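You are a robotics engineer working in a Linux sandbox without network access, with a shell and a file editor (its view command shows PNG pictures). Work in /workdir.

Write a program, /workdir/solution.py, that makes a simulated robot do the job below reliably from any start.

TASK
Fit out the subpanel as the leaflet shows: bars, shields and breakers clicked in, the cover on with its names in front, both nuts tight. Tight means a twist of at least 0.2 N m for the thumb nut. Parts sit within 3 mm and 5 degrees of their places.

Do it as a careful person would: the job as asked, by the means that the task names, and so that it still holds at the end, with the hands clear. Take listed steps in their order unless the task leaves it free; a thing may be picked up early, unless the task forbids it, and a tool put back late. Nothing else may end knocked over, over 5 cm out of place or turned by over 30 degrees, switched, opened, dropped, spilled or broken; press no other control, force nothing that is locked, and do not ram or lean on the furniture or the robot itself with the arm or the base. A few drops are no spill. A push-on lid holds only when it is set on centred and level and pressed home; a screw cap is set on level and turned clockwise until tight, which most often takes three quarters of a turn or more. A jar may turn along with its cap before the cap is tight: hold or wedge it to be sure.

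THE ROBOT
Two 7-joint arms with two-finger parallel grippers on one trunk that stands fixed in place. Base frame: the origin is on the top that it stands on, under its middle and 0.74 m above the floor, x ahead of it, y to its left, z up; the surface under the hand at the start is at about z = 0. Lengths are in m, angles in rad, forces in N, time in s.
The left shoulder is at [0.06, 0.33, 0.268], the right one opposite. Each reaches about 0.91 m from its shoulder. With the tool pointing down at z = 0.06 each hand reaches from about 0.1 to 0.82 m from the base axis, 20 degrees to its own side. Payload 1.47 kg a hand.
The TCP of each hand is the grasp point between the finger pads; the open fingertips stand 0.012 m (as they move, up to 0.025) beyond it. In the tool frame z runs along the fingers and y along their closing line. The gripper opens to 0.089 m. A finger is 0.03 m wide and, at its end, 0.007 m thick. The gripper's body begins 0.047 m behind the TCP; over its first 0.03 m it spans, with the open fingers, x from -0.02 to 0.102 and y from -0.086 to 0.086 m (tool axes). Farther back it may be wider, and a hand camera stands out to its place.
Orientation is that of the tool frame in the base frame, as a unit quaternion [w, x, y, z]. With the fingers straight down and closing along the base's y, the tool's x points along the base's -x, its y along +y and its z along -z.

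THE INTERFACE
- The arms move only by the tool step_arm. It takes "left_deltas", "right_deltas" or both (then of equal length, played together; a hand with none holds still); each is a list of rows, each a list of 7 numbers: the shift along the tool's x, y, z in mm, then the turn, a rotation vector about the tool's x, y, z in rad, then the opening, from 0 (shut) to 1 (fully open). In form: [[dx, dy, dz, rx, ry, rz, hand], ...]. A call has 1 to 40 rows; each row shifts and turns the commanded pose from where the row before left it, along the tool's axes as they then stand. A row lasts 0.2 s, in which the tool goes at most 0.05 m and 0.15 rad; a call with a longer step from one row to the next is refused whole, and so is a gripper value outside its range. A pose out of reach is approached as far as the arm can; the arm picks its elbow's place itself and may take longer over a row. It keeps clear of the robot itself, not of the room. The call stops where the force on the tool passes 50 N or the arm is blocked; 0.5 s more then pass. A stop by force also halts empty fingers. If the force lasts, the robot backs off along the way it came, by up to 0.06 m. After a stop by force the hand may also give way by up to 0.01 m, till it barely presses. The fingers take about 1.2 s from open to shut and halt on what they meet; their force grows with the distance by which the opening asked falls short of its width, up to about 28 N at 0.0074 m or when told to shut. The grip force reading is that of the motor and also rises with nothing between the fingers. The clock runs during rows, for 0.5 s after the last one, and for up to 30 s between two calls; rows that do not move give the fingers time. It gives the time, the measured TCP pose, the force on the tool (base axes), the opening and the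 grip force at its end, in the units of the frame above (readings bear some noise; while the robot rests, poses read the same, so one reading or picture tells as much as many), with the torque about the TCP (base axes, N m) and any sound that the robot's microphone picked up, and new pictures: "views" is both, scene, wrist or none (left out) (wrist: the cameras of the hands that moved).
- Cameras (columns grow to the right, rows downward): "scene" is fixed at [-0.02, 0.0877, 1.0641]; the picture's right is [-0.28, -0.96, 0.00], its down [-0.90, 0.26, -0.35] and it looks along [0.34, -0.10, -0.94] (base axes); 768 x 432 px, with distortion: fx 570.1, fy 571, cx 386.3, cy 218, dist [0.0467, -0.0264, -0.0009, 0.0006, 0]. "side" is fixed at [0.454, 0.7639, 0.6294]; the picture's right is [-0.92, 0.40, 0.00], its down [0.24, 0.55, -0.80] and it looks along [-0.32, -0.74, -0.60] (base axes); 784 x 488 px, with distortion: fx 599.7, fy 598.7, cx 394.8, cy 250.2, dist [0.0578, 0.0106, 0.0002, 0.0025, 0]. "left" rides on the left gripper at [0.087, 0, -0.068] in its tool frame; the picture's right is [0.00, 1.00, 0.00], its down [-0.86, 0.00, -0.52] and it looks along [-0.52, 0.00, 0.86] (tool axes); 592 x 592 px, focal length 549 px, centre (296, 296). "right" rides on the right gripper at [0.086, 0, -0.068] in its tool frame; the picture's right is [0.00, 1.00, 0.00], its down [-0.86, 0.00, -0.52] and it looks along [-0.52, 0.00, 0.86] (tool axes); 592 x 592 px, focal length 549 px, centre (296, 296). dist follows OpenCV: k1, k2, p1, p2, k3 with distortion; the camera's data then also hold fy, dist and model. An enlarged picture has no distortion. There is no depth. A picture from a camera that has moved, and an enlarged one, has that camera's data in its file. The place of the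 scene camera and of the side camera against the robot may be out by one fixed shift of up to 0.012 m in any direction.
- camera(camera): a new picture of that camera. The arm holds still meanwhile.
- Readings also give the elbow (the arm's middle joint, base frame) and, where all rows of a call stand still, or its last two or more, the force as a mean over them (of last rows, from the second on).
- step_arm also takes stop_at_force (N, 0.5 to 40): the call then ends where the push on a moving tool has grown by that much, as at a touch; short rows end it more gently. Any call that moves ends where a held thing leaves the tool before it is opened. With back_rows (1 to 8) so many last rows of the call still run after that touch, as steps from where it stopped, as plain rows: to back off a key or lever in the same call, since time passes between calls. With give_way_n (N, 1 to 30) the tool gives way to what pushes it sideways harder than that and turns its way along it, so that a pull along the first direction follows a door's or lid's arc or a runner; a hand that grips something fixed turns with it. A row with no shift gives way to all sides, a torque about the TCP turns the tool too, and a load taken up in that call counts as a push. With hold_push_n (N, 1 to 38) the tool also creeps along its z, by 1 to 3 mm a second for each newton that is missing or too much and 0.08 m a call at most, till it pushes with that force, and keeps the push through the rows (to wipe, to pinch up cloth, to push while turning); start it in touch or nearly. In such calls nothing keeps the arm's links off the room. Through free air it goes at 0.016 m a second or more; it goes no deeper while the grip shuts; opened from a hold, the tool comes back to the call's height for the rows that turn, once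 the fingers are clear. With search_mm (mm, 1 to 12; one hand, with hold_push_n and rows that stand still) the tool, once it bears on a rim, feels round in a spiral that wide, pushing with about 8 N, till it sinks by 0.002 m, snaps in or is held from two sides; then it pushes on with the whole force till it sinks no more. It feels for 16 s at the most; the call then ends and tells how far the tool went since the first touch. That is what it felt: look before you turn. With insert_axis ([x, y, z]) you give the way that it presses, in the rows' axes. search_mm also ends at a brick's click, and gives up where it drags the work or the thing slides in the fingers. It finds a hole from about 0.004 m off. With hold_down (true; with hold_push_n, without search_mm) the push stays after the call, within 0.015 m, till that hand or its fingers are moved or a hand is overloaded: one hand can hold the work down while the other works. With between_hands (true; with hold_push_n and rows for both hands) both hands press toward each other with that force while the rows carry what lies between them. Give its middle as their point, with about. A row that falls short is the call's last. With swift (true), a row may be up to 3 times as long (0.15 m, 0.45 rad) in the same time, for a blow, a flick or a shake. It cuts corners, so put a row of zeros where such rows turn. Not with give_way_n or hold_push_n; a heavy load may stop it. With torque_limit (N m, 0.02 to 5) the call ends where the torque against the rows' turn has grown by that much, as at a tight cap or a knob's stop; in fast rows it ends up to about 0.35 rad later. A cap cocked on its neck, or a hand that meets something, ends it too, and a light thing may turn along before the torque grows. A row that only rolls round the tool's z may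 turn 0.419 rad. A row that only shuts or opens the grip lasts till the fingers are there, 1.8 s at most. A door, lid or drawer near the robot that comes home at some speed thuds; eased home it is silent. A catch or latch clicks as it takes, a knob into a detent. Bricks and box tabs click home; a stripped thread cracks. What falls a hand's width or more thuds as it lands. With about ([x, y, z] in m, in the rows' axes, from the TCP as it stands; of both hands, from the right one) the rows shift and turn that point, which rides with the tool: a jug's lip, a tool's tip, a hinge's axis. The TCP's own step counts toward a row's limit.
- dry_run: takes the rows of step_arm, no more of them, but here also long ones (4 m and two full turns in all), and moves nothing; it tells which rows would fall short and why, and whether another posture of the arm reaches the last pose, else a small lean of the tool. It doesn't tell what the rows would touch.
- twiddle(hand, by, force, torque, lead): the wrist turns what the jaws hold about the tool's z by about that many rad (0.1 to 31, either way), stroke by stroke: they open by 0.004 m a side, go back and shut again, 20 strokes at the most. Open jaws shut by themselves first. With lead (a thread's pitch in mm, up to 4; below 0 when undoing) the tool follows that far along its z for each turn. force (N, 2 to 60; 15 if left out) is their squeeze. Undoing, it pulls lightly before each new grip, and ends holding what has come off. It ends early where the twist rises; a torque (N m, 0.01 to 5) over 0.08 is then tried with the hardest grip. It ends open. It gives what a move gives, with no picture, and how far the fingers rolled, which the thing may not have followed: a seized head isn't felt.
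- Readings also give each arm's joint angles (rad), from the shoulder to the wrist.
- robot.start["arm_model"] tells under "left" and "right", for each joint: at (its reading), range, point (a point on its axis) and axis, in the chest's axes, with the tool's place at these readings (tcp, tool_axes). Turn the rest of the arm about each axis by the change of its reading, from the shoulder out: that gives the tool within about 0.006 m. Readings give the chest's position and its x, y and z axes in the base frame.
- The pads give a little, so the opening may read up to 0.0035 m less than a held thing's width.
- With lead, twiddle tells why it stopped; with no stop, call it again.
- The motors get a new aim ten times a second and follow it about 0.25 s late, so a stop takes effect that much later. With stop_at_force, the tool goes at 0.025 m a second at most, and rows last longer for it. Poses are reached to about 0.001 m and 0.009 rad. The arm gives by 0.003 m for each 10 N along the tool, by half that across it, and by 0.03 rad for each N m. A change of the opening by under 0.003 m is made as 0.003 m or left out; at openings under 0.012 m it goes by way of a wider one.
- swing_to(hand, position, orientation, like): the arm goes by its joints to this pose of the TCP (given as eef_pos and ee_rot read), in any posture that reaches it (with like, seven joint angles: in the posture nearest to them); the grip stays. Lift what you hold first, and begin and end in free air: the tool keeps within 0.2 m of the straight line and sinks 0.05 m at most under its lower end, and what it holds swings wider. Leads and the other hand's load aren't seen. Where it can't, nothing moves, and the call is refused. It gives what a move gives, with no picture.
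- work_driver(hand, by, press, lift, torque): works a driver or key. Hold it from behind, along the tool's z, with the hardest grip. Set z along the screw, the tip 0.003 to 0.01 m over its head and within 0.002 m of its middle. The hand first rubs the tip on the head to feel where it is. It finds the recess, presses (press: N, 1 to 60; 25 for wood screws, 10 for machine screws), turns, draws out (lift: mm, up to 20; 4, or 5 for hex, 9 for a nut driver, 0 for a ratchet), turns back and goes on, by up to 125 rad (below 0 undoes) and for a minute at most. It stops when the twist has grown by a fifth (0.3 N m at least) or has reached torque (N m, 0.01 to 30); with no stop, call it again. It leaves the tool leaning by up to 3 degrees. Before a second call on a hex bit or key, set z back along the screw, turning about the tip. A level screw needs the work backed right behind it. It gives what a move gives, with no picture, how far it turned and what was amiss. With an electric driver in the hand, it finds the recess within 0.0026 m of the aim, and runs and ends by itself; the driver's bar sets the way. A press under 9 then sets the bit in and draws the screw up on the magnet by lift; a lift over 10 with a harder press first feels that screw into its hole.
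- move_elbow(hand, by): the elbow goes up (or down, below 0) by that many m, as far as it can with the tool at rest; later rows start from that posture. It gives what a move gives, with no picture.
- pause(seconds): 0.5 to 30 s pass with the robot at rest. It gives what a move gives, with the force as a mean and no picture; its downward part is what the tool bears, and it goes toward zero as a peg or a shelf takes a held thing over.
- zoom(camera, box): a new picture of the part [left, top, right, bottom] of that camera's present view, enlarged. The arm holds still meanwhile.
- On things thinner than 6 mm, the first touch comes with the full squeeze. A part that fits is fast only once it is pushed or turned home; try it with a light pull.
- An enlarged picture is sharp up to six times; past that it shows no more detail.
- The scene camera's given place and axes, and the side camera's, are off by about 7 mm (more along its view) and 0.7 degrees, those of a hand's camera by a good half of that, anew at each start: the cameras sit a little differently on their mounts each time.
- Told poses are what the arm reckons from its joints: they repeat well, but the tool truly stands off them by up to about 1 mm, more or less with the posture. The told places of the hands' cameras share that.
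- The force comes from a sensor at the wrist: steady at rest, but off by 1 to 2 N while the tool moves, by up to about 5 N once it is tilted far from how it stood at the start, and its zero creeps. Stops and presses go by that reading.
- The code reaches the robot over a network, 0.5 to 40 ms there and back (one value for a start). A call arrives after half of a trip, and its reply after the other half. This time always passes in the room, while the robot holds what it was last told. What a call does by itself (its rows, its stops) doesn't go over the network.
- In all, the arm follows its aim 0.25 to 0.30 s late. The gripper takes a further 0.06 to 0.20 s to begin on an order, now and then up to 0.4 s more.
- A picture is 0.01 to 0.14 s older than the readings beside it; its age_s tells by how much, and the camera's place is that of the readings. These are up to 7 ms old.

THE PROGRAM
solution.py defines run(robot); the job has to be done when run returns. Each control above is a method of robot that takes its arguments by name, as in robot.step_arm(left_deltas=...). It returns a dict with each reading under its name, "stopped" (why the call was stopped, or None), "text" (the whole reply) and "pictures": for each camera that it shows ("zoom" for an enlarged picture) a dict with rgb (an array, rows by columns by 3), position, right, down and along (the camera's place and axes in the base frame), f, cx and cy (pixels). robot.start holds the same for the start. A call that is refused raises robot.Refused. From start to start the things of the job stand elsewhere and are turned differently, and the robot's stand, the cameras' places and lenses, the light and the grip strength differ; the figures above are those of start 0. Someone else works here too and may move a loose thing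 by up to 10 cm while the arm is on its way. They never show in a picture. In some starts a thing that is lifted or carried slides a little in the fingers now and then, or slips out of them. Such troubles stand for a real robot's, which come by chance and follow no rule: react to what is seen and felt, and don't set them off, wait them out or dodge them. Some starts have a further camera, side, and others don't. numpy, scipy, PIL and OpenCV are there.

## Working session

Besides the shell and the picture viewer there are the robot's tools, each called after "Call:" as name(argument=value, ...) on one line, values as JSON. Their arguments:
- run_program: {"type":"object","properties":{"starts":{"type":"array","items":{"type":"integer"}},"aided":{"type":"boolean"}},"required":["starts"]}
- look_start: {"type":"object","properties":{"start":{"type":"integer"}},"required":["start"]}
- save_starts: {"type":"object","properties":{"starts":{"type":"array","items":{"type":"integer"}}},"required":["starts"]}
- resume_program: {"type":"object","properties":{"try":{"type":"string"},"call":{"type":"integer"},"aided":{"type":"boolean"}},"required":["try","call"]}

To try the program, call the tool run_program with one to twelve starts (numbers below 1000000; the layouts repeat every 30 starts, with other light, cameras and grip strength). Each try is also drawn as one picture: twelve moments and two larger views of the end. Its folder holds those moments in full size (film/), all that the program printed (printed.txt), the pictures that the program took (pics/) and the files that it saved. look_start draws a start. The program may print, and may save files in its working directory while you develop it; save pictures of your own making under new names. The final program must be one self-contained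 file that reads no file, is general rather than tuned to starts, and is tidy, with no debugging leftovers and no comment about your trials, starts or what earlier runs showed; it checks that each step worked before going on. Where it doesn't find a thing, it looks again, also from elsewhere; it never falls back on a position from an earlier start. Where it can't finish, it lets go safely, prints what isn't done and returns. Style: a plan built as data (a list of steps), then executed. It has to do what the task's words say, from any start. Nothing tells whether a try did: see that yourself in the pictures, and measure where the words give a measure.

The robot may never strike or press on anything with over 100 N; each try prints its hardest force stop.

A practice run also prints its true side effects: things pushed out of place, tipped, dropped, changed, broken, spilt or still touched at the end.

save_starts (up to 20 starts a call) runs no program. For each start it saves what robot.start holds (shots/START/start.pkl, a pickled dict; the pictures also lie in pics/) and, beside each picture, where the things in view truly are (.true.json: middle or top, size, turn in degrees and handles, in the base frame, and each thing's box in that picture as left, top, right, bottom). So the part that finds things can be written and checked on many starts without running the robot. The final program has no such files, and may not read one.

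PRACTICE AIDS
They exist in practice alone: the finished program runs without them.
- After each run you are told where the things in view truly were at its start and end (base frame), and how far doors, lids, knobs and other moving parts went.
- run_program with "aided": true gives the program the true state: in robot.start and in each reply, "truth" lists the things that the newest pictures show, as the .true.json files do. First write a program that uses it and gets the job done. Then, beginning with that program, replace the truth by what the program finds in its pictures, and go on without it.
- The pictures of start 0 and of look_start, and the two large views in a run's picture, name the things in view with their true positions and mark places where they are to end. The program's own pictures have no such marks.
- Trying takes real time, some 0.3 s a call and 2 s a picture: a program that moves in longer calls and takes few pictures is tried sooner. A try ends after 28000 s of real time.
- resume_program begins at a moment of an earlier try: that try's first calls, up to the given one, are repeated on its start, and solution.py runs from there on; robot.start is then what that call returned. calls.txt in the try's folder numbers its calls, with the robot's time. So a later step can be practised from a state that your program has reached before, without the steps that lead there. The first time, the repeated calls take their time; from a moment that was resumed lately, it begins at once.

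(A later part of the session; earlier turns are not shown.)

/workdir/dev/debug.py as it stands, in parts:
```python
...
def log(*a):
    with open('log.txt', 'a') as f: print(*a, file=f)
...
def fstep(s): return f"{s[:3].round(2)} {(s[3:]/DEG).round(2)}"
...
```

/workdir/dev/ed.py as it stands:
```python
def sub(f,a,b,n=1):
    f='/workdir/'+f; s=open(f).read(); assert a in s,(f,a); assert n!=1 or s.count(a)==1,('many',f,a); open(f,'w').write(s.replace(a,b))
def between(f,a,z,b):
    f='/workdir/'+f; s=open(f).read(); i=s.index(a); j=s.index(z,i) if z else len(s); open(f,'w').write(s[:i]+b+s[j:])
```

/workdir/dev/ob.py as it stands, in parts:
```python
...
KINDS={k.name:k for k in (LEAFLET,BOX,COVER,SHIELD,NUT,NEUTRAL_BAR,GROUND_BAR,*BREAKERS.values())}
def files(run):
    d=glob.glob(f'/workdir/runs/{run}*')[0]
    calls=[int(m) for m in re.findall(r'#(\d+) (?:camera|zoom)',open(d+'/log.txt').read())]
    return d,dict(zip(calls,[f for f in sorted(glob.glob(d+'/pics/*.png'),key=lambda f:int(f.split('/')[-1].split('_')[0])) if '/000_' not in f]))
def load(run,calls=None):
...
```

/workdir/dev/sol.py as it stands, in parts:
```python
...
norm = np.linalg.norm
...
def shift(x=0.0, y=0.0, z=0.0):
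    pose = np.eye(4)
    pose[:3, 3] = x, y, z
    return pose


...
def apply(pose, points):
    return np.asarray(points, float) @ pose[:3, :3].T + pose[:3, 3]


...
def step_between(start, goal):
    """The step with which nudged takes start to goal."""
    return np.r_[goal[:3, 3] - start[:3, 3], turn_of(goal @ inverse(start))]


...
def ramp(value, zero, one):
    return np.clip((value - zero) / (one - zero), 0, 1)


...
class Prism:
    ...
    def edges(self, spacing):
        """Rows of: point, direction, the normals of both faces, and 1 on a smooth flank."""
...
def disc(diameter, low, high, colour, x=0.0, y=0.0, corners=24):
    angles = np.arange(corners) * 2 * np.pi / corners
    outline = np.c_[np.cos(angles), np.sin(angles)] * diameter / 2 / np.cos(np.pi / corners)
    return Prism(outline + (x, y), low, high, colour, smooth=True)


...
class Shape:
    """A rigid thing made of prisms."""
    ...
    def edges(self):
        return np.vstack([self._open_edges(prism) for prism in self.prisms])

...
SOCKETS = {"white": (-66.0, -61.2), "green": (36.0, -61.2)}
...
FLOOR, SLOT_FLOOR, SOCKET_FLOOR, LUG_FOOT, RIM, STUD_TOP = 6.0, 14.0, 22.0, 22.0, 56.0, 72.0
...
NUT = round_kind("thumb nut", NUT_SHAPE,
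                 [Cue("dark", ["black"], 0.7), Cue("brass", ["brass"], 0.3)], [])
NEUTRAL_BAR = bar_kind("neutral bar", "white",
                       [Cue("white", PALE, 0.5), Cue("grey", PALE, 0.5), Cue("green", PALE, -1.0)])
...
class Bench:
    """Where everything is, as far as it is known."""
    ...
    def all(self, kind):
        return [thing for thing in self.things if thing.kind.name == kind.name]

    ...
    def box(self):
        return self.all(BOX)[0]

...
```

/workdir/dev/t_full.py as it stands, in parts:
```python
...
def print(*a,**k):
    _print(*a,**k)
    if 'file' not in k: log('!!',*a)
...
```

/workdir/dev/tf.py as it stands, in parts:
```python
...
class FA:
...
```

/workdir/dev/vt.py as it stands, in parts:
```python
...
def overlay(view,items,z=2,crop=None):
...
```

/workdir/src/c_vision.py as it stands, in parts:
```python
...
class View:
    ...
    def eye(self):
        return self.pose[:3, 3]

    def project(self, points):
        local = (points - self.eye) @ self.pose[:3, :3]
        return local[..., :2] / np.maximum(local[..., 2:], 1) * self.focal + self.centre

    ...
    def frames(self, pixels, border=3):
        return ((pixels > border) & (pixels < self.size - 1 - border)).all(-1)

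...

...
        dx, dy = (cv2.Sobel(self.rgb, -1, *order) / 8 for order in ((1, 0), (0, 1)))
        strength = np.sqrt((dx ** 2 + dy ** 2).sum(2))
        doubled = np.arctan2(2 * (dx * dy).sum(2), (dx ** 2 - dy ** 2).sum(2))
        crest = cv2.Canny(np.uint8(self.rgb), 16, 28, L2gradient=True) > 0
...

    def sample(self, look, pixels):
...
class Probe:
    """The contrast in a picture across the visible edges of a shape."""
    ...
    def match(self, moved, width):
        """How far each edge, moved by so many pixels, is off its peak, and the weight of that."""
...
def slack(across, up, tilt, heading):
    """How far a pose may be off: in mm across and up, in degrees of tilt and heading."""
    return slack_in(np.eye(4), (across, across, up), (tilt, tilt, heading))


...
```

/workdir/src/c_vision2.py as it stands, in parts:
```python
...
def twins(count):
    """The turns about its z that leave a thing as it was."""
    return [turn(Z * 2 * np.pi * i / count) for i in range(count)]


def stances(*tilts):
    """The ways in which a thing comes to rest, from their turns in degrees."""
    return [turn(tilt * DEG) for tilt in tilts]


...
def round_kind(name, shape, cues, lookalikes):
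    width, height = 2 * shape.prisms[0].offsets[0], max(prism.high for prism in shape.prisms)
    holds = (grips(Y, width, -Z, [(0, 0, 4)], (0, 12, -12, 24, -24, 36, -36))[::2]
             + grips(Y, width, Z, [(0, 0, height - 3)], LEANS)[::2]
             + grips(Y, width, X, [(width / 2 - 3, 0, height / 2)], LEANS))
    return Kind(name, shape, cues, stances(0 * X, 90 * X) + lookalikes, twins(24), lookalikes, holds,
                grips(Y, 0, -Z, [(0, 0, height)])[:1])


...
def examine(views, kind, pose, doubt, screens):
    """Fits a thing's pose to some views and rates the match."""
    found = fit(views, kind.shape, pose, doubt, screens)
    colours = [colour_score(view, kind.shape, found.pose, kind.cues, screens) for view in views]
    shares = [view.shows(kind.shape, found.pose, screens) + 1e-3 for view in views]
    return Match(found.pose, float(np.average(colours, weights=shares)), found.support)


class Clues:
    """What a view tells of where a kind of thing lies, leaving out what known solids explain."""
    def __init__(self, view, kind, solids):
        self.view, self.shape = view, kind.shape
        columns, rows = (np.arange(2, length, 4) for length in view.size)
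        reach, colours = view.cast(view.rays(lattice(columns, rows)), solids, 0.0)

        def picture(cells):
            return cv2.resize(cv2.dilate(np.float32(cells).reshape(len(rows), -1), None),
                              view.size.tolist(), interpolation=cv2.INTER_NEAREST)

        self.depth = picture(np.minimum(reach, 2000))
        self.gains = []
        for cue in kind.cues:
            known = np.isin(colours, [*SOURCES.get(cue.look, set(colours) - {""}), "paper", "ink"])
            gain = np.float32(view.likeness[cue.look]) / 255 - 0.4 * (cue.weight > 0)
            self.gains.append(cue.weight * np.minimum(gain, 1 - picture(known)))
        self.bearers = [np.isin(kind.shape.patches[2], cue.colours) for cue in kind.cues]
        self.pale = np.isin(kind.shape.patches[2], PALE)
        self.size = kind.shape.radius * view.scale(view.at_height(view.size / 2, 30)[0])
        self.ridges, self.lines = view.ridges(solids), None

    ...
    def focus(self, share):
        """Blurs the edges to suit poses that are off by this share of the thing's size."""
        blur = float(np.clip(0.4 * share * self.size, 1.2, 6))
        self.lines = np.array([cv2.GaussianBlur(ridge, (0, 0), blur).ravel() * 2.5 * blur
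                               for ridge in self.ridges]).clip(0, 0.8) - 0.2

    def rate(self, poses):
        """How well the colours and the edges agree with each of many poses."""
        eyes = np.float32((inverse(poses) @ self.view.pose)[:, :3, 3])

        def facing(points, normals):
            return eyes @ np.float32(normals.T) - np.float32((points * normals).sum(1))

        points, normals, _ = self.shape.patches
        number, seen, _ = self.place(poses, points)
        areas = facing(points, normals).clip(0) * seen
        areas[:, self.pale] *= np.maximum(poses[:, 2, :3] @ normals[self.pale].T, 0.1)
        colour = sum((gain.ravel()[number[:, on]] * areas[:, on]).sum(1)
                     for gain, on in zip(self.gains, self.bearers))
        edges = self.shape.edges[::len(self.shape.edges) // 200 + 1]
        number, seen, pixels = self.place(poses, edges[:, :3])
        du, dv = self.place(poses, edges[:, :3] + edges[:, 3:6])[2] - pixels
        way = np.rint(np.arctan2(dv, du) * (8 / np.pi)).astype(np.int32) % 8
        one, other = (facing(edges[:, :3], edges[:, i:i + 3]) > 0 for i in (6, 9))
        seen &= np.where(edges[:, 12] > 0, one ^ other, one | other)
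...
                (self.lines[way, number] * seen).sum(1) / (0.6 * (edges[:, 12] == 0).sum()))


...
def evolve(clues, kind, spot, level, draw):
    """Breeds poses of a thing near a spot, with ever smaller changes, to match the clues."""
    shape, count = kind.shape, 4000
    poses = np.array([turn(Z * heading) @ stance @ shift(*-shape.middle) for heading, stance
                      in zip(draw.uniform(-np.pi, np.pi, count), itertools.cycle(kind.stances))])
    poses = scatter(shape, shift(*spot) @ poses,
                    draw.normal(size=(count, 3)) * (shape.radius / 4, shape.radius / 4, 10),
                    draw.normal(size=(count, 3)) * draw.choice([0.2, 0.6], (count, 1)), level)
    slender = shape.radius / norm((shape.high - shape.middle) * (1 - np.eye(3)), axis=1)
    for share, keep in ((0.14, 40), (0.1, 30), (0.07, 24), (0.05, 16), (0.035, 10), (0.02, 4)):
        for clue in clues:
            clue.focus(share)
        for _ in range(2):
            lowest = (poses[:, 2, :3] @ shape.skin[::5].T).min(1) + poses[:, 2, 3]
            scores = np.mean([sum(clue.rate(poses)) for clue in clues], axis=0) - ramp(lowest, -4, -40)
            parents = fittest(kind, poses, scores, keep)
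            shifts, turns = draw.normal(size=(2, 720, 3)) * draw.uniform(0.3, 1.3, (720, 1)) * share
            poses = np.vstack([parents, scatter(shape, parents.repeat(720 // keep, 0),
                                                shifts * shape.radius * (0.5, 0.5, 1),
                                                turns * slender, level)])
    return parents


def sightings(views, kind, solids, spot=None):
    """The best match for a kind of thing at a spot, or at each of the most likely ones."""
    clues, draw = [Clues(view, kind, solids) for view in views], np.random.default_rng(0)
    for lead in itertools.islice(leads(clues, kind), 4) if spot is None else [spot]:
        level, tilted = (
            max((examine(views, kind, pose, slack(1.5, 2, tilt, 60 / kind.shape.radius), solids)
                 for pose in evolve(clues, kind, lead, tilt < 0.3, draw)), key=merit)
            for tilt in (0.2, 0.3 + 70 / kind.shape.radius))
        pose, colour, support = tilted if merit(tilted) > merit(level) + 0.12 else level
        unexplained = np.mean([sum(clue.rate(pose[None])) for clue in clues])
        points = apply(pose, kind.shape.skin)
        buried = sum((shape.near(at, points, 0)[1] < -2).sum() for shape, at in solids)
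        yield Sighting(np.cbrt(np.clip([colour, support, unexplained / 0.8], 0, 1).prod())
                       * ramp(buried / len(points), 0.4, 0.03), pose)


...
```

```bash
cd /workdir/dev; python3 - <<'E'
from ed import *
sub('src/c_vision.py','''    def ridges(self):
        """For eight directions, where the picture has an edge that runs that way."""
''','''    def ridges(self, solids):
        """For eight directions, where an edge runs that way that is none of the solids' edges."""
''')
sub('src/c_vision.py','''        return [crest * strength / (strength + 8) * ramp(-np.cos(doubled - i * np.pi / 4), 0.5, 0.9)
                for i in range(8)]
''','''        ridges = [crest * strength / (strength + 8) * ramp(-np.cos(doubled - turned), 0.5, 0.9)
                  for turned in np.arange(8, dtype=np.float32) * np.pi / 4]
        for shape, pose in solids:
            probe = Probe(self, shape, pose, 1)
            half = probe.edges[:, 3:6] @ pose[:3, :3].T * shape.spacing / 2
            ends = np.stack([self.project(probe.points + way) for way in (-half, half)], 1)
            du, dv = (ends[:, 1] - ends[:, 0]).T
            for i, ridge in enumerate(ridges):
                alike = np.cos(2 * np.arctan2(dv, du) - i * np.pi / 4) > 0.3
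                cv2.polylines(ridge, list(np.int32(ends[alike].round())), False, 0.0, 4)
        return ridges
''')
sub('src/c_vision2.py','view.ridges(), None','view.ridges(solids), None')
sub('src/c_vision2.py','''        return (12 * colour / norm(eyes - self.shape.middle, axis=1) / len(points)
                + (self.lines[way, number] * seen).sum(1) / (0.6 * (edges[:, 12] == 0).sum()))''','''        return (12 * colour / norm(eyes - self.shape.middle, axis=1) / len(points),
                (self.lines[way, number] * seen).sum(1) / (0.6 * (edges[:, 12] == 0).sum()))''')
sub('src/c_vision2.py','np.mean([clue.rate(poses) for clue in clues], axis=0) - ramp','np.mean([sum(clue.rate(poses)) for clue in clues], axis=0) - ramp')
sub('src/c_vision2.py','np.mean([clue.rate(pose[None]) for clue in clues])','np.mean([sum(clue.rate(pose[None])) for clue in clues])')
sub('src/c_vision2.py','stances(0 * X, 90 * X, 180 * X), twins(24)','stances(0 * X, 90 * X) + lookalikes, twins(24)')
E
./build.sh full
cat > rc.py <<'E'
"""replays the recovery searches of logged runs"""
from tf import *
def cases(run):
    d,F=files(run); out={}
    for l in open(d+'/log.txt').read().split('\nsurvey')[1].split('\n'):
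        m=re.match(r'\s+seen (.*?) (\[[\d, ]+\]) (\S+) \S+ \[(.*?)\] ERR \[(.*?)\] tilt (\d+)',l)
        if m and ',' in m[2]:
            k=(m[1],tuple(eval(m[2]))); e=np.array(m[5].split(),float); t=np.array(m[4].split(),float)-e
            if k not in out or norm(e)<out[k][2]: out[k]=(t,int(m[6]),norm(e))
    return [(run,*k,*v[:2]) for k,v in out.items()]
def setup(run,calls):
    V=list(load(run,calls).values()); B=Bench([FA(330),FA(-330)]); B.things=V[-1].things
    return V,B
def one(c):
    run,name,calls,truth,tilt=c; kind=KINDS[name]; V,B=setup(run,calls)
    if not any(t.lost and t.kind.name==name for t in B.things): min(B.all(kind),key=lambda t:norm(t.middle-truth)).lost=True
    solids=B.solids()+[(B.posts,np.eye(4))]; clues=[Clues(v,kind,solids) for v in V]
    for q in clues: q.focus(0.02)
    vis=all(v.frames(v.project(truth)) for v in V) and all(norm(t.middle-truth)>10 for t in B.all(kind) if not t.lost)
    R=list(sightings(V,kind,solids))+(list(sightings(V,kind,solids,truth+(6,-6,8))) if vis else [])
    def f(q):
        m=examine(V,kind,q.pose,slack(.1,.1,.1,.1),solids); r=np.mean([c.rate(q.pose[None]) for c in clues],axis=0).ravel()
        return (name,len(calls),norm(apply(q.pose,kind.shape.middle)-truth) if vis else 999,q.certainty,m.colour,m.support,*r,run,calls)
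    return [f(q) for q in R]
if __name__=='__main__':
    from multiprocessing import Pool
    cv2.setNumThreads(1)
    C=sum([cases(r)[:n] for r,n in (('021_start9',9),('021_start15',12),('021_start22',24),('021_start28',10))],[])
    with Pool(2) as p: R=p.map(one,C,1)
    pickle.dump(R,open('/tmp/rc.pkl','wb'))
    for rs in R:
        if not rs: continue
        T=[r for r in rs if r[2]<5]; Fa=[r for r in rs if r[2]>15]
        g=lambda r:'%.2f c%.2f s%.2f C%.2f L%.2f'%r[3:8]
        print(rs[0][8][-7:],rs[0][9],rs[0][0][:7],'T:',g(max(T,key=lambda r:r[7])) if T else 'MISSED' if min(r[2] for r in rs)<999 else '-','F:',g(max(Fa,key=lambda r:r[7])) if Fa else '-')
E
export OMP_NUM_THREADS=1 OPENBLAS_NUM_THREADS=1; timeout 575 python3 rc.py | sed 's/0\././g'
```

```text
_start9 (55, 57) neutral T: .88 c.85 s.80 C1.61 L.25 F: .74 c.69 s.58 C1.20 L.21
_start9 (105, 107) ground  T: .90 c.86 s.84 C1.01 L.38 F: .19 c.20 s.40 C.09 L-.04
_start9 (109, 111, 113) ground  T: .80 c.77 s.64 C.84 L.36 F: .70 c.65 s.58 C.60 L.13
_start9 (185, 187) lug shi T: .84 c.78 s.76 C.87 L.30 F: -
start15 (63, 65) neutral T: .88 c.90 s.76 C1.87 L.44 F: .34 c.18 s.09 C.47 L-.10
start15 (115, 117) ground  T: .38 c.31 s.75 C-.07 L.26 F: .00 c.00 s.33 C-.04 L-.00
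start15 (119, 121) ground  T: .37 c.35 s.70 C-.06 L.23 F: .06 c.01 s.64 C-.04 L.15
start15 (126, 128, 130) ground  T: - F: .00 c.09 s.47 C-.07 L.07
start15 (134, 137) ground  T: .32 c.29 s.72 C-.04 L.17 F: .07 c.01 s.66 C-.06 L.18
start15 (139, 141, 143) ground  T: .47 c.38 s.77 C-.07 L.35 F: .00 c.00 s.00 C-.01 L.07
start15 (145, 147) ground  T: .41 c.32 s.77 C-.06 L.29 F: .16 c.28 s.47 C-.08 L.11
start15 (149, 151, 153) ground  T: .45 c.38 s.73 C-.07 L.32 F: .00 c.00 s.00 C-.01 L.07
start15 (155, 158) ground  T: .36 c.31 s.72 C-.03 L.20 F: .28 c.35 s.74 C-.02 L.12
start15 (161, 163, 165) ground  T: .47 c.37 s.77 C-.08 L.36 F: .00 c.00 s.00 C-.01 L.08
start15 (170, 172) ground  T: - F: .00 c.00 s.00 C-.01 L.06
start15 (175, 177) ground  T: - F: .00 c.00 s.00 C-.00 L.03
start22 (77, 79) ground  T: .87 c.85 s.77 C1.03 L.45 F: .00 c.02 s.21 C-.05 L-.05
start22 (131, 133) lug shi T: .88 c.85 s.80 C1.27 L.47 F: -
start22 (178, 180) lug shi T: .86 c.85 s.75 C1.17 L.51 F: .51 c.45 s.43 C.46 L.09
start22 (198, 200) lug shi T: .88 c.92 s.75 C1.15 L.61 F: .35 c.41 s.29 C.27 L.03
start22 (309, 311) 15 A br T: .90 c.86 s.83 C.92 L.34 F: -
start22 (313, 315, 317) 15 A br T: .88 c.89 s.76 C.89 L.37 F: -
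start22 (366, 368) 15 A br T: .88 c.84 s.81 C.90 L.32 F: -
start22 (370, 372, 374) 15 A br T: .89 c.89 s.79 C.89 L.34 F: -
start22 (447, 449) 20 A br T: .92 c.87 s.87 C.91 L.50 F: .13 c.09 s.21 C.06 L-.01
start22 (497, 499) 30 A br T: .87 c.82 s.80 C.85 L.34 F: -
start22 (544, 546) 20 A br T: .91 c.86 s.84 C.87 L.40 F: .11 c.06 s.27 C.11 L-.04
start22 (609, 611) 15 A br T: .89 c.86 s.81 C.90 L.34 F: .06 c.09 s.04 C.10 L-.07
start22 (681, 683) thumb n T: .66 c.54 s.54 C.66 L.22 F: .00 c.20 s.39 C-.26 L-.07
start22 (685, 687, 689) thumb n T: .60 c.51 s.52 C.43 L.21 F: .00 c.00 s.38 C-.24 L-.01
start22 (727, 729) thumb n T: .44 c.31 s.90 C-.05 L.29 F: .00 c.02 s.41 C-.13 L-.02
start22 (734, 736) thumb n T: .45 c.32 s.72 C-.01 L.32 F: .00 c.02 s.66 C-.51 L.27
start22 (738, 741) thumb n T: - F: .00 c.00 s.70 C-.31 L.14
start22 (746, 748) thumb n T: .55 c.63 s.64 C.02 L.31 F: .00 c.00 s.00 C.00 L.00
start22 (750, 753) thumb n T: - F: .64 c.38 s.95 C.38 L.22
start22 (756, 758, 760) thumb n T: .59 c.50 s.52 C.41 L.22 F: .00 c.01 s.58 C-.23 L.08
start22 (765, 768) thumb n T: .67 c.52 s.57 C.68 L.21 F: -
start22 (771, 773, 775) thumb n T: .59 c.50 s.53 C.40 L.20 F: .00 c.00 s.41 C-.22 L.05
start22 (780, 783) thumb n T: .65 c.52 s.52 C.68 L.22 F: -
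start22 (786, 788, 790) thumb n T: .58 c.52 s.50 C.41 L.20 F: .00 c.00 s.71 C-.21 L.10
start28 (68, 70) neutral T: MISSED F: .04 c.37 s.67 C-.00 L.04
start28 (73, 75, 77) neutral T: - F: .00 c.35 s.74 C-.01 L-.00
start28 (79, 81) neutral T: .14 c.17 s.64 C-.00 L.02 F: .47 c.95 s.25 C.33 L-.01
start28 (83, 85, 87) neutral T: - F: .40 c.72 s.00 C.21 L-.01
start28 (91, 94) neutral T: - F: .25 c.59 s.10 C.20 L-.08
start28 (97, 99, 101) neutral T: - F: .47 c.34 s.70 C.13 L.12
start28 (105, 107) neutral T: - F: .00 c.58 s.50 C.07 L.00
start28 (109, 111) neutral T: - F: .17 c.17 s.05 C.61 L-.14
start28 (109, 111) lug shi T: .50 c.28 s.76 C-.20 L.67 F: .00 c.23 s.46 C-.35 L.20
start28 (114, 117, 109) lug shi T: .80 c.66 s.78 C.69 L.57 F: .82 c.72 s.76 C.90 L.60
```

```bash
cd /workdir/dev; cat > /tmp/a.py <<'E'
from rc import *
V,B=setup('021_start28',(68,70)); kind=NEUTRAL_BAR; solids=B.solids()
seat=B.box.pose@shift(*SOCKETS['white'],SOCKET_FLOOR+1); ims=[]
m=examine(V,kind,seat,slack(1,1,1,1),solids); clues=[Clues(v,kind,solids) for v in V]
for c in clues:
    c.focus(0.02); print(c.rate(m.pose[None]),m[1:],fstep(step_between(seat,m.pose)))
    p=tuple(map(float,c.view.project(apply(seat,kind.shape.middle))))
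    ims+=[overlay(c.view,[(kind.shape,m.pose)],3,360),cv2.resize(cv2.getRectSubPix(np.uint8(np.dstack([np.max(c.ridges,0),np.max(c.ridges,0),np.max(c.view.ridges([]),0)])*255),(120,120),p),(360,360),interpolation=0)]
V,B=setup('021_start22',(685,687,727,729)); row=[]
for v,p in zip(V,[(382,-344,21)]*2+[(385,-89,67)]*2):
    row.append(cv2.resize(cv2.getRectSubPix(v.rgb[...,::-1].astype(np.uint8).copy(),(100,100),tuple(map(float,v.project(np.array(p,float))))),(360,360),interpolation=2))
cv2.imwrite('/tmp/m.png',np.vstack([np.hstack(ims),np.hstack(row)]))
E
PYTHONPATH=. python3 /tmp/a.py
```

```text
Traceback (most recent call last):
  File "/tmp/a.py", line 1, in <module>
    from rc import *
  File "/workdir/dev/rc.py", line 2, in <module>
    from tf import *
  File "/workdir/dev/tf.py", line 1, in <module>
    from ob import *
  File "/workdir/dev/ob.py", line 1, in <module>
    from vt import *
  File "/workdir/dev/vt.py", line 2, in <module>
    from sol import *
  File "/workdir/dev/sol.py", line 11, in <module>
    import cv2
ModuleNotFoundError: No module named 'cv2'
```

View /tmp/m.png

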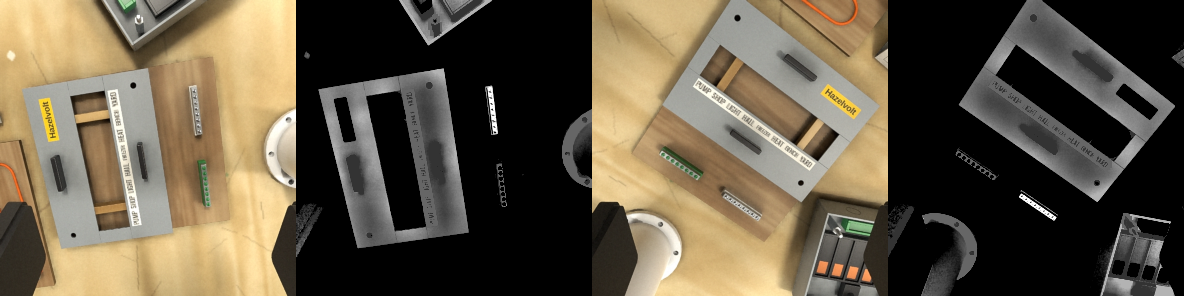

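```bash
cd /workdir/dev; python3 - < /tmp/a.py
```

```text
(array([0.]), array([-0.06])) (0.22636670163161338, 0.6319729203339046) [ 0.65 -2.7   2.98] [0.36 0.37 0.05]
(array([-0.]), array([0.1])) (0.22636670163161338, 0.6319729203339046) [ 0.65 -2.7   2.98] [0.36 0.37 0.05]
```

View /tmp/m.png

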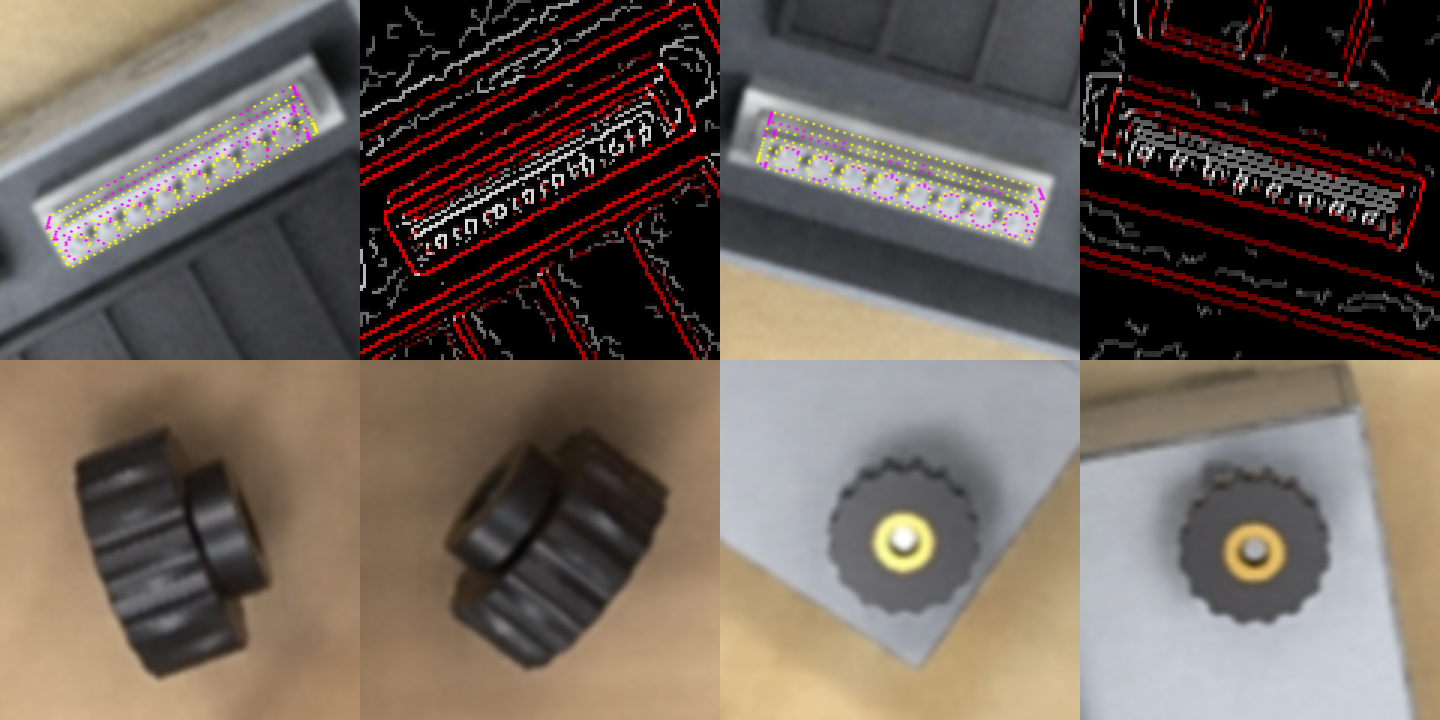

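```bash
cd /workdir/dev; for s in 9 15 22; do grep -B4 -E "^== (ground|shield on lug 1)" ../runs/021_start$s/log.txt | grep -E "fit|seen" | cut -c1-130; done; cat pl.py; python3 - <<'E'
from rc import *
V,B=setup('021_start22',(685,687,689))
for boss,h,dia in [(16,5,26),(16,5,25.2),(15,5,25.2),(16,6,25.2),(17,5,25.2),(16,4,25.2)]:
    sh=Shape([disc(dia,h,16,"black"),disc(boss,0,h,"black"),disc(10,16,16.05,"brass"),disc(5.6,16,16.1,"black")],1.5)
    k=NUT._replace(shape=sh); q=next(sightings(V,k,B.solids(),np.array([382,-344,21.]))); m=examine(V,k,q.pose,slack(.3,.3,.3,.3),[])
    print(boss,h,dia,round(q.certainty,2),m[1:],apply(m.pose,sh.middle))
V,B=setup('021_start22',(727,729))
for v in V:
    val=v.rgb.max(2)/255; light=val/cv2.blur(val,(81,81)); p=v.project(np.array([385,-89,75.])+[(9,0,0),(-9,0,0),(0,9,0),(0,-9,0)]).astype(int); print(light[p[:,1],p[:,0]])
E
```

```text
   fit neutral bar [ 0.32 -0.18 -0.66] [ 0.31 -0.5  -0.61] 0.07/0.79 ERR [-0.1  0.3 -0.3] tilt 0/1
   fit ground bar [-0.39  0.92 -0.99] [ 1.28  0.22 -0.12] 0.50/0.79 ERR [-1.   0.4  0.3] tilt 0/1
   fit neutral bar [ 0.35 -0.3   0.36] [-0.97 -0.24 -0.58] 0.07/0.68 ERR [0.1 0.6 0.6] tilt 0/1
   fit ground bar [ 0.03 -0.11 -1.4 ] [-0.1  -0.32  0.38] 0.45/0.71 ERR [-0.4 -0.2 -1.3] tilt 0/0
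   fit neutral bar [-0.51 -0.08 -0.37] [0.31 0.19 0.35] 0.29/0.71 ERR [ 0.5  0.2 -0.2] tilt 0/1
   fit ground bar [-0.49 -0.1  -2.12] [ 0.55 -0.47 -0.16] 0.44/0.78 ERR [-0.6  2.2 -1.6] tilt 0/1
from ob import *
class Fake:
    def __init__(s,n): s.start=pickle.load(open(f'/workdir/shots/{n%30}/start.pkl','rb'))
def world(run,call):
    f=Fitter(Fake(int(run.split('start')[1]))); f.bench.things=load(run,[call])[call].things; return f
def seat(f,name):
    return f.bench.box.pose@next(s.seat for s in make_plan([BREAKERS[c] for c in 'green red blue blue red green red blue'.split()]) if s.kind.name==name)
def ways(f,name,S=None):
    S=seat(f,name) if S is None else S; kind=KINDS[name]
    for thing,arm,grip in itertools.product(f.bench.all(kind),f.arms,kind.grips):
        c,tool=f.bench.best_tool(arm,thing,grip,thing.pose)
        if np.isfinite(c): print(thing.middle.round(),arm.side,grip.width,grip.tool[:3,2],grip.tool[:3,0],f'cost {c:.2f} pen {grip.penalty:.2f} seat {f.seat_cost(arm,thing,grip,S):.2f} over {f.plan_hand_over(arm,thing,grip,S)[0]:.2f}')
if __name__=='__main__':
    ways(world(sys.argv[1],int(sys.argv[2])),sys.argv[3])
16 5 26 0.78 (0.581636268872325, 0.8075062637147119) [ 382.46 -344.26   20.73]
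16 5 25.2 0.75 (0.5645741781098899, 0.7443187920183675) [ 382.44 -344.29   20.81]
15 5 25.2 0.75 (0.5700164355474541, 0.7514277238735416) [ 382.48 -344.28   20.98]
16 6 25.2 0.68 (0.5578157776834634, 0.5755961412997068) [ 382.4  -344.39   20.87]
17 5 25.2 0.73 (0.5565698919536749, 0.6967356943187588) [ 382.47 -344.36   20.71]
16 4 25.2 0.72 (0.5592987005136222, 0.6701974618210728) [ 382.33 -344.47   20.98]
[0.6  0.66 0.6  0.65]
[0.57 0.49 0.5  0.56]
```

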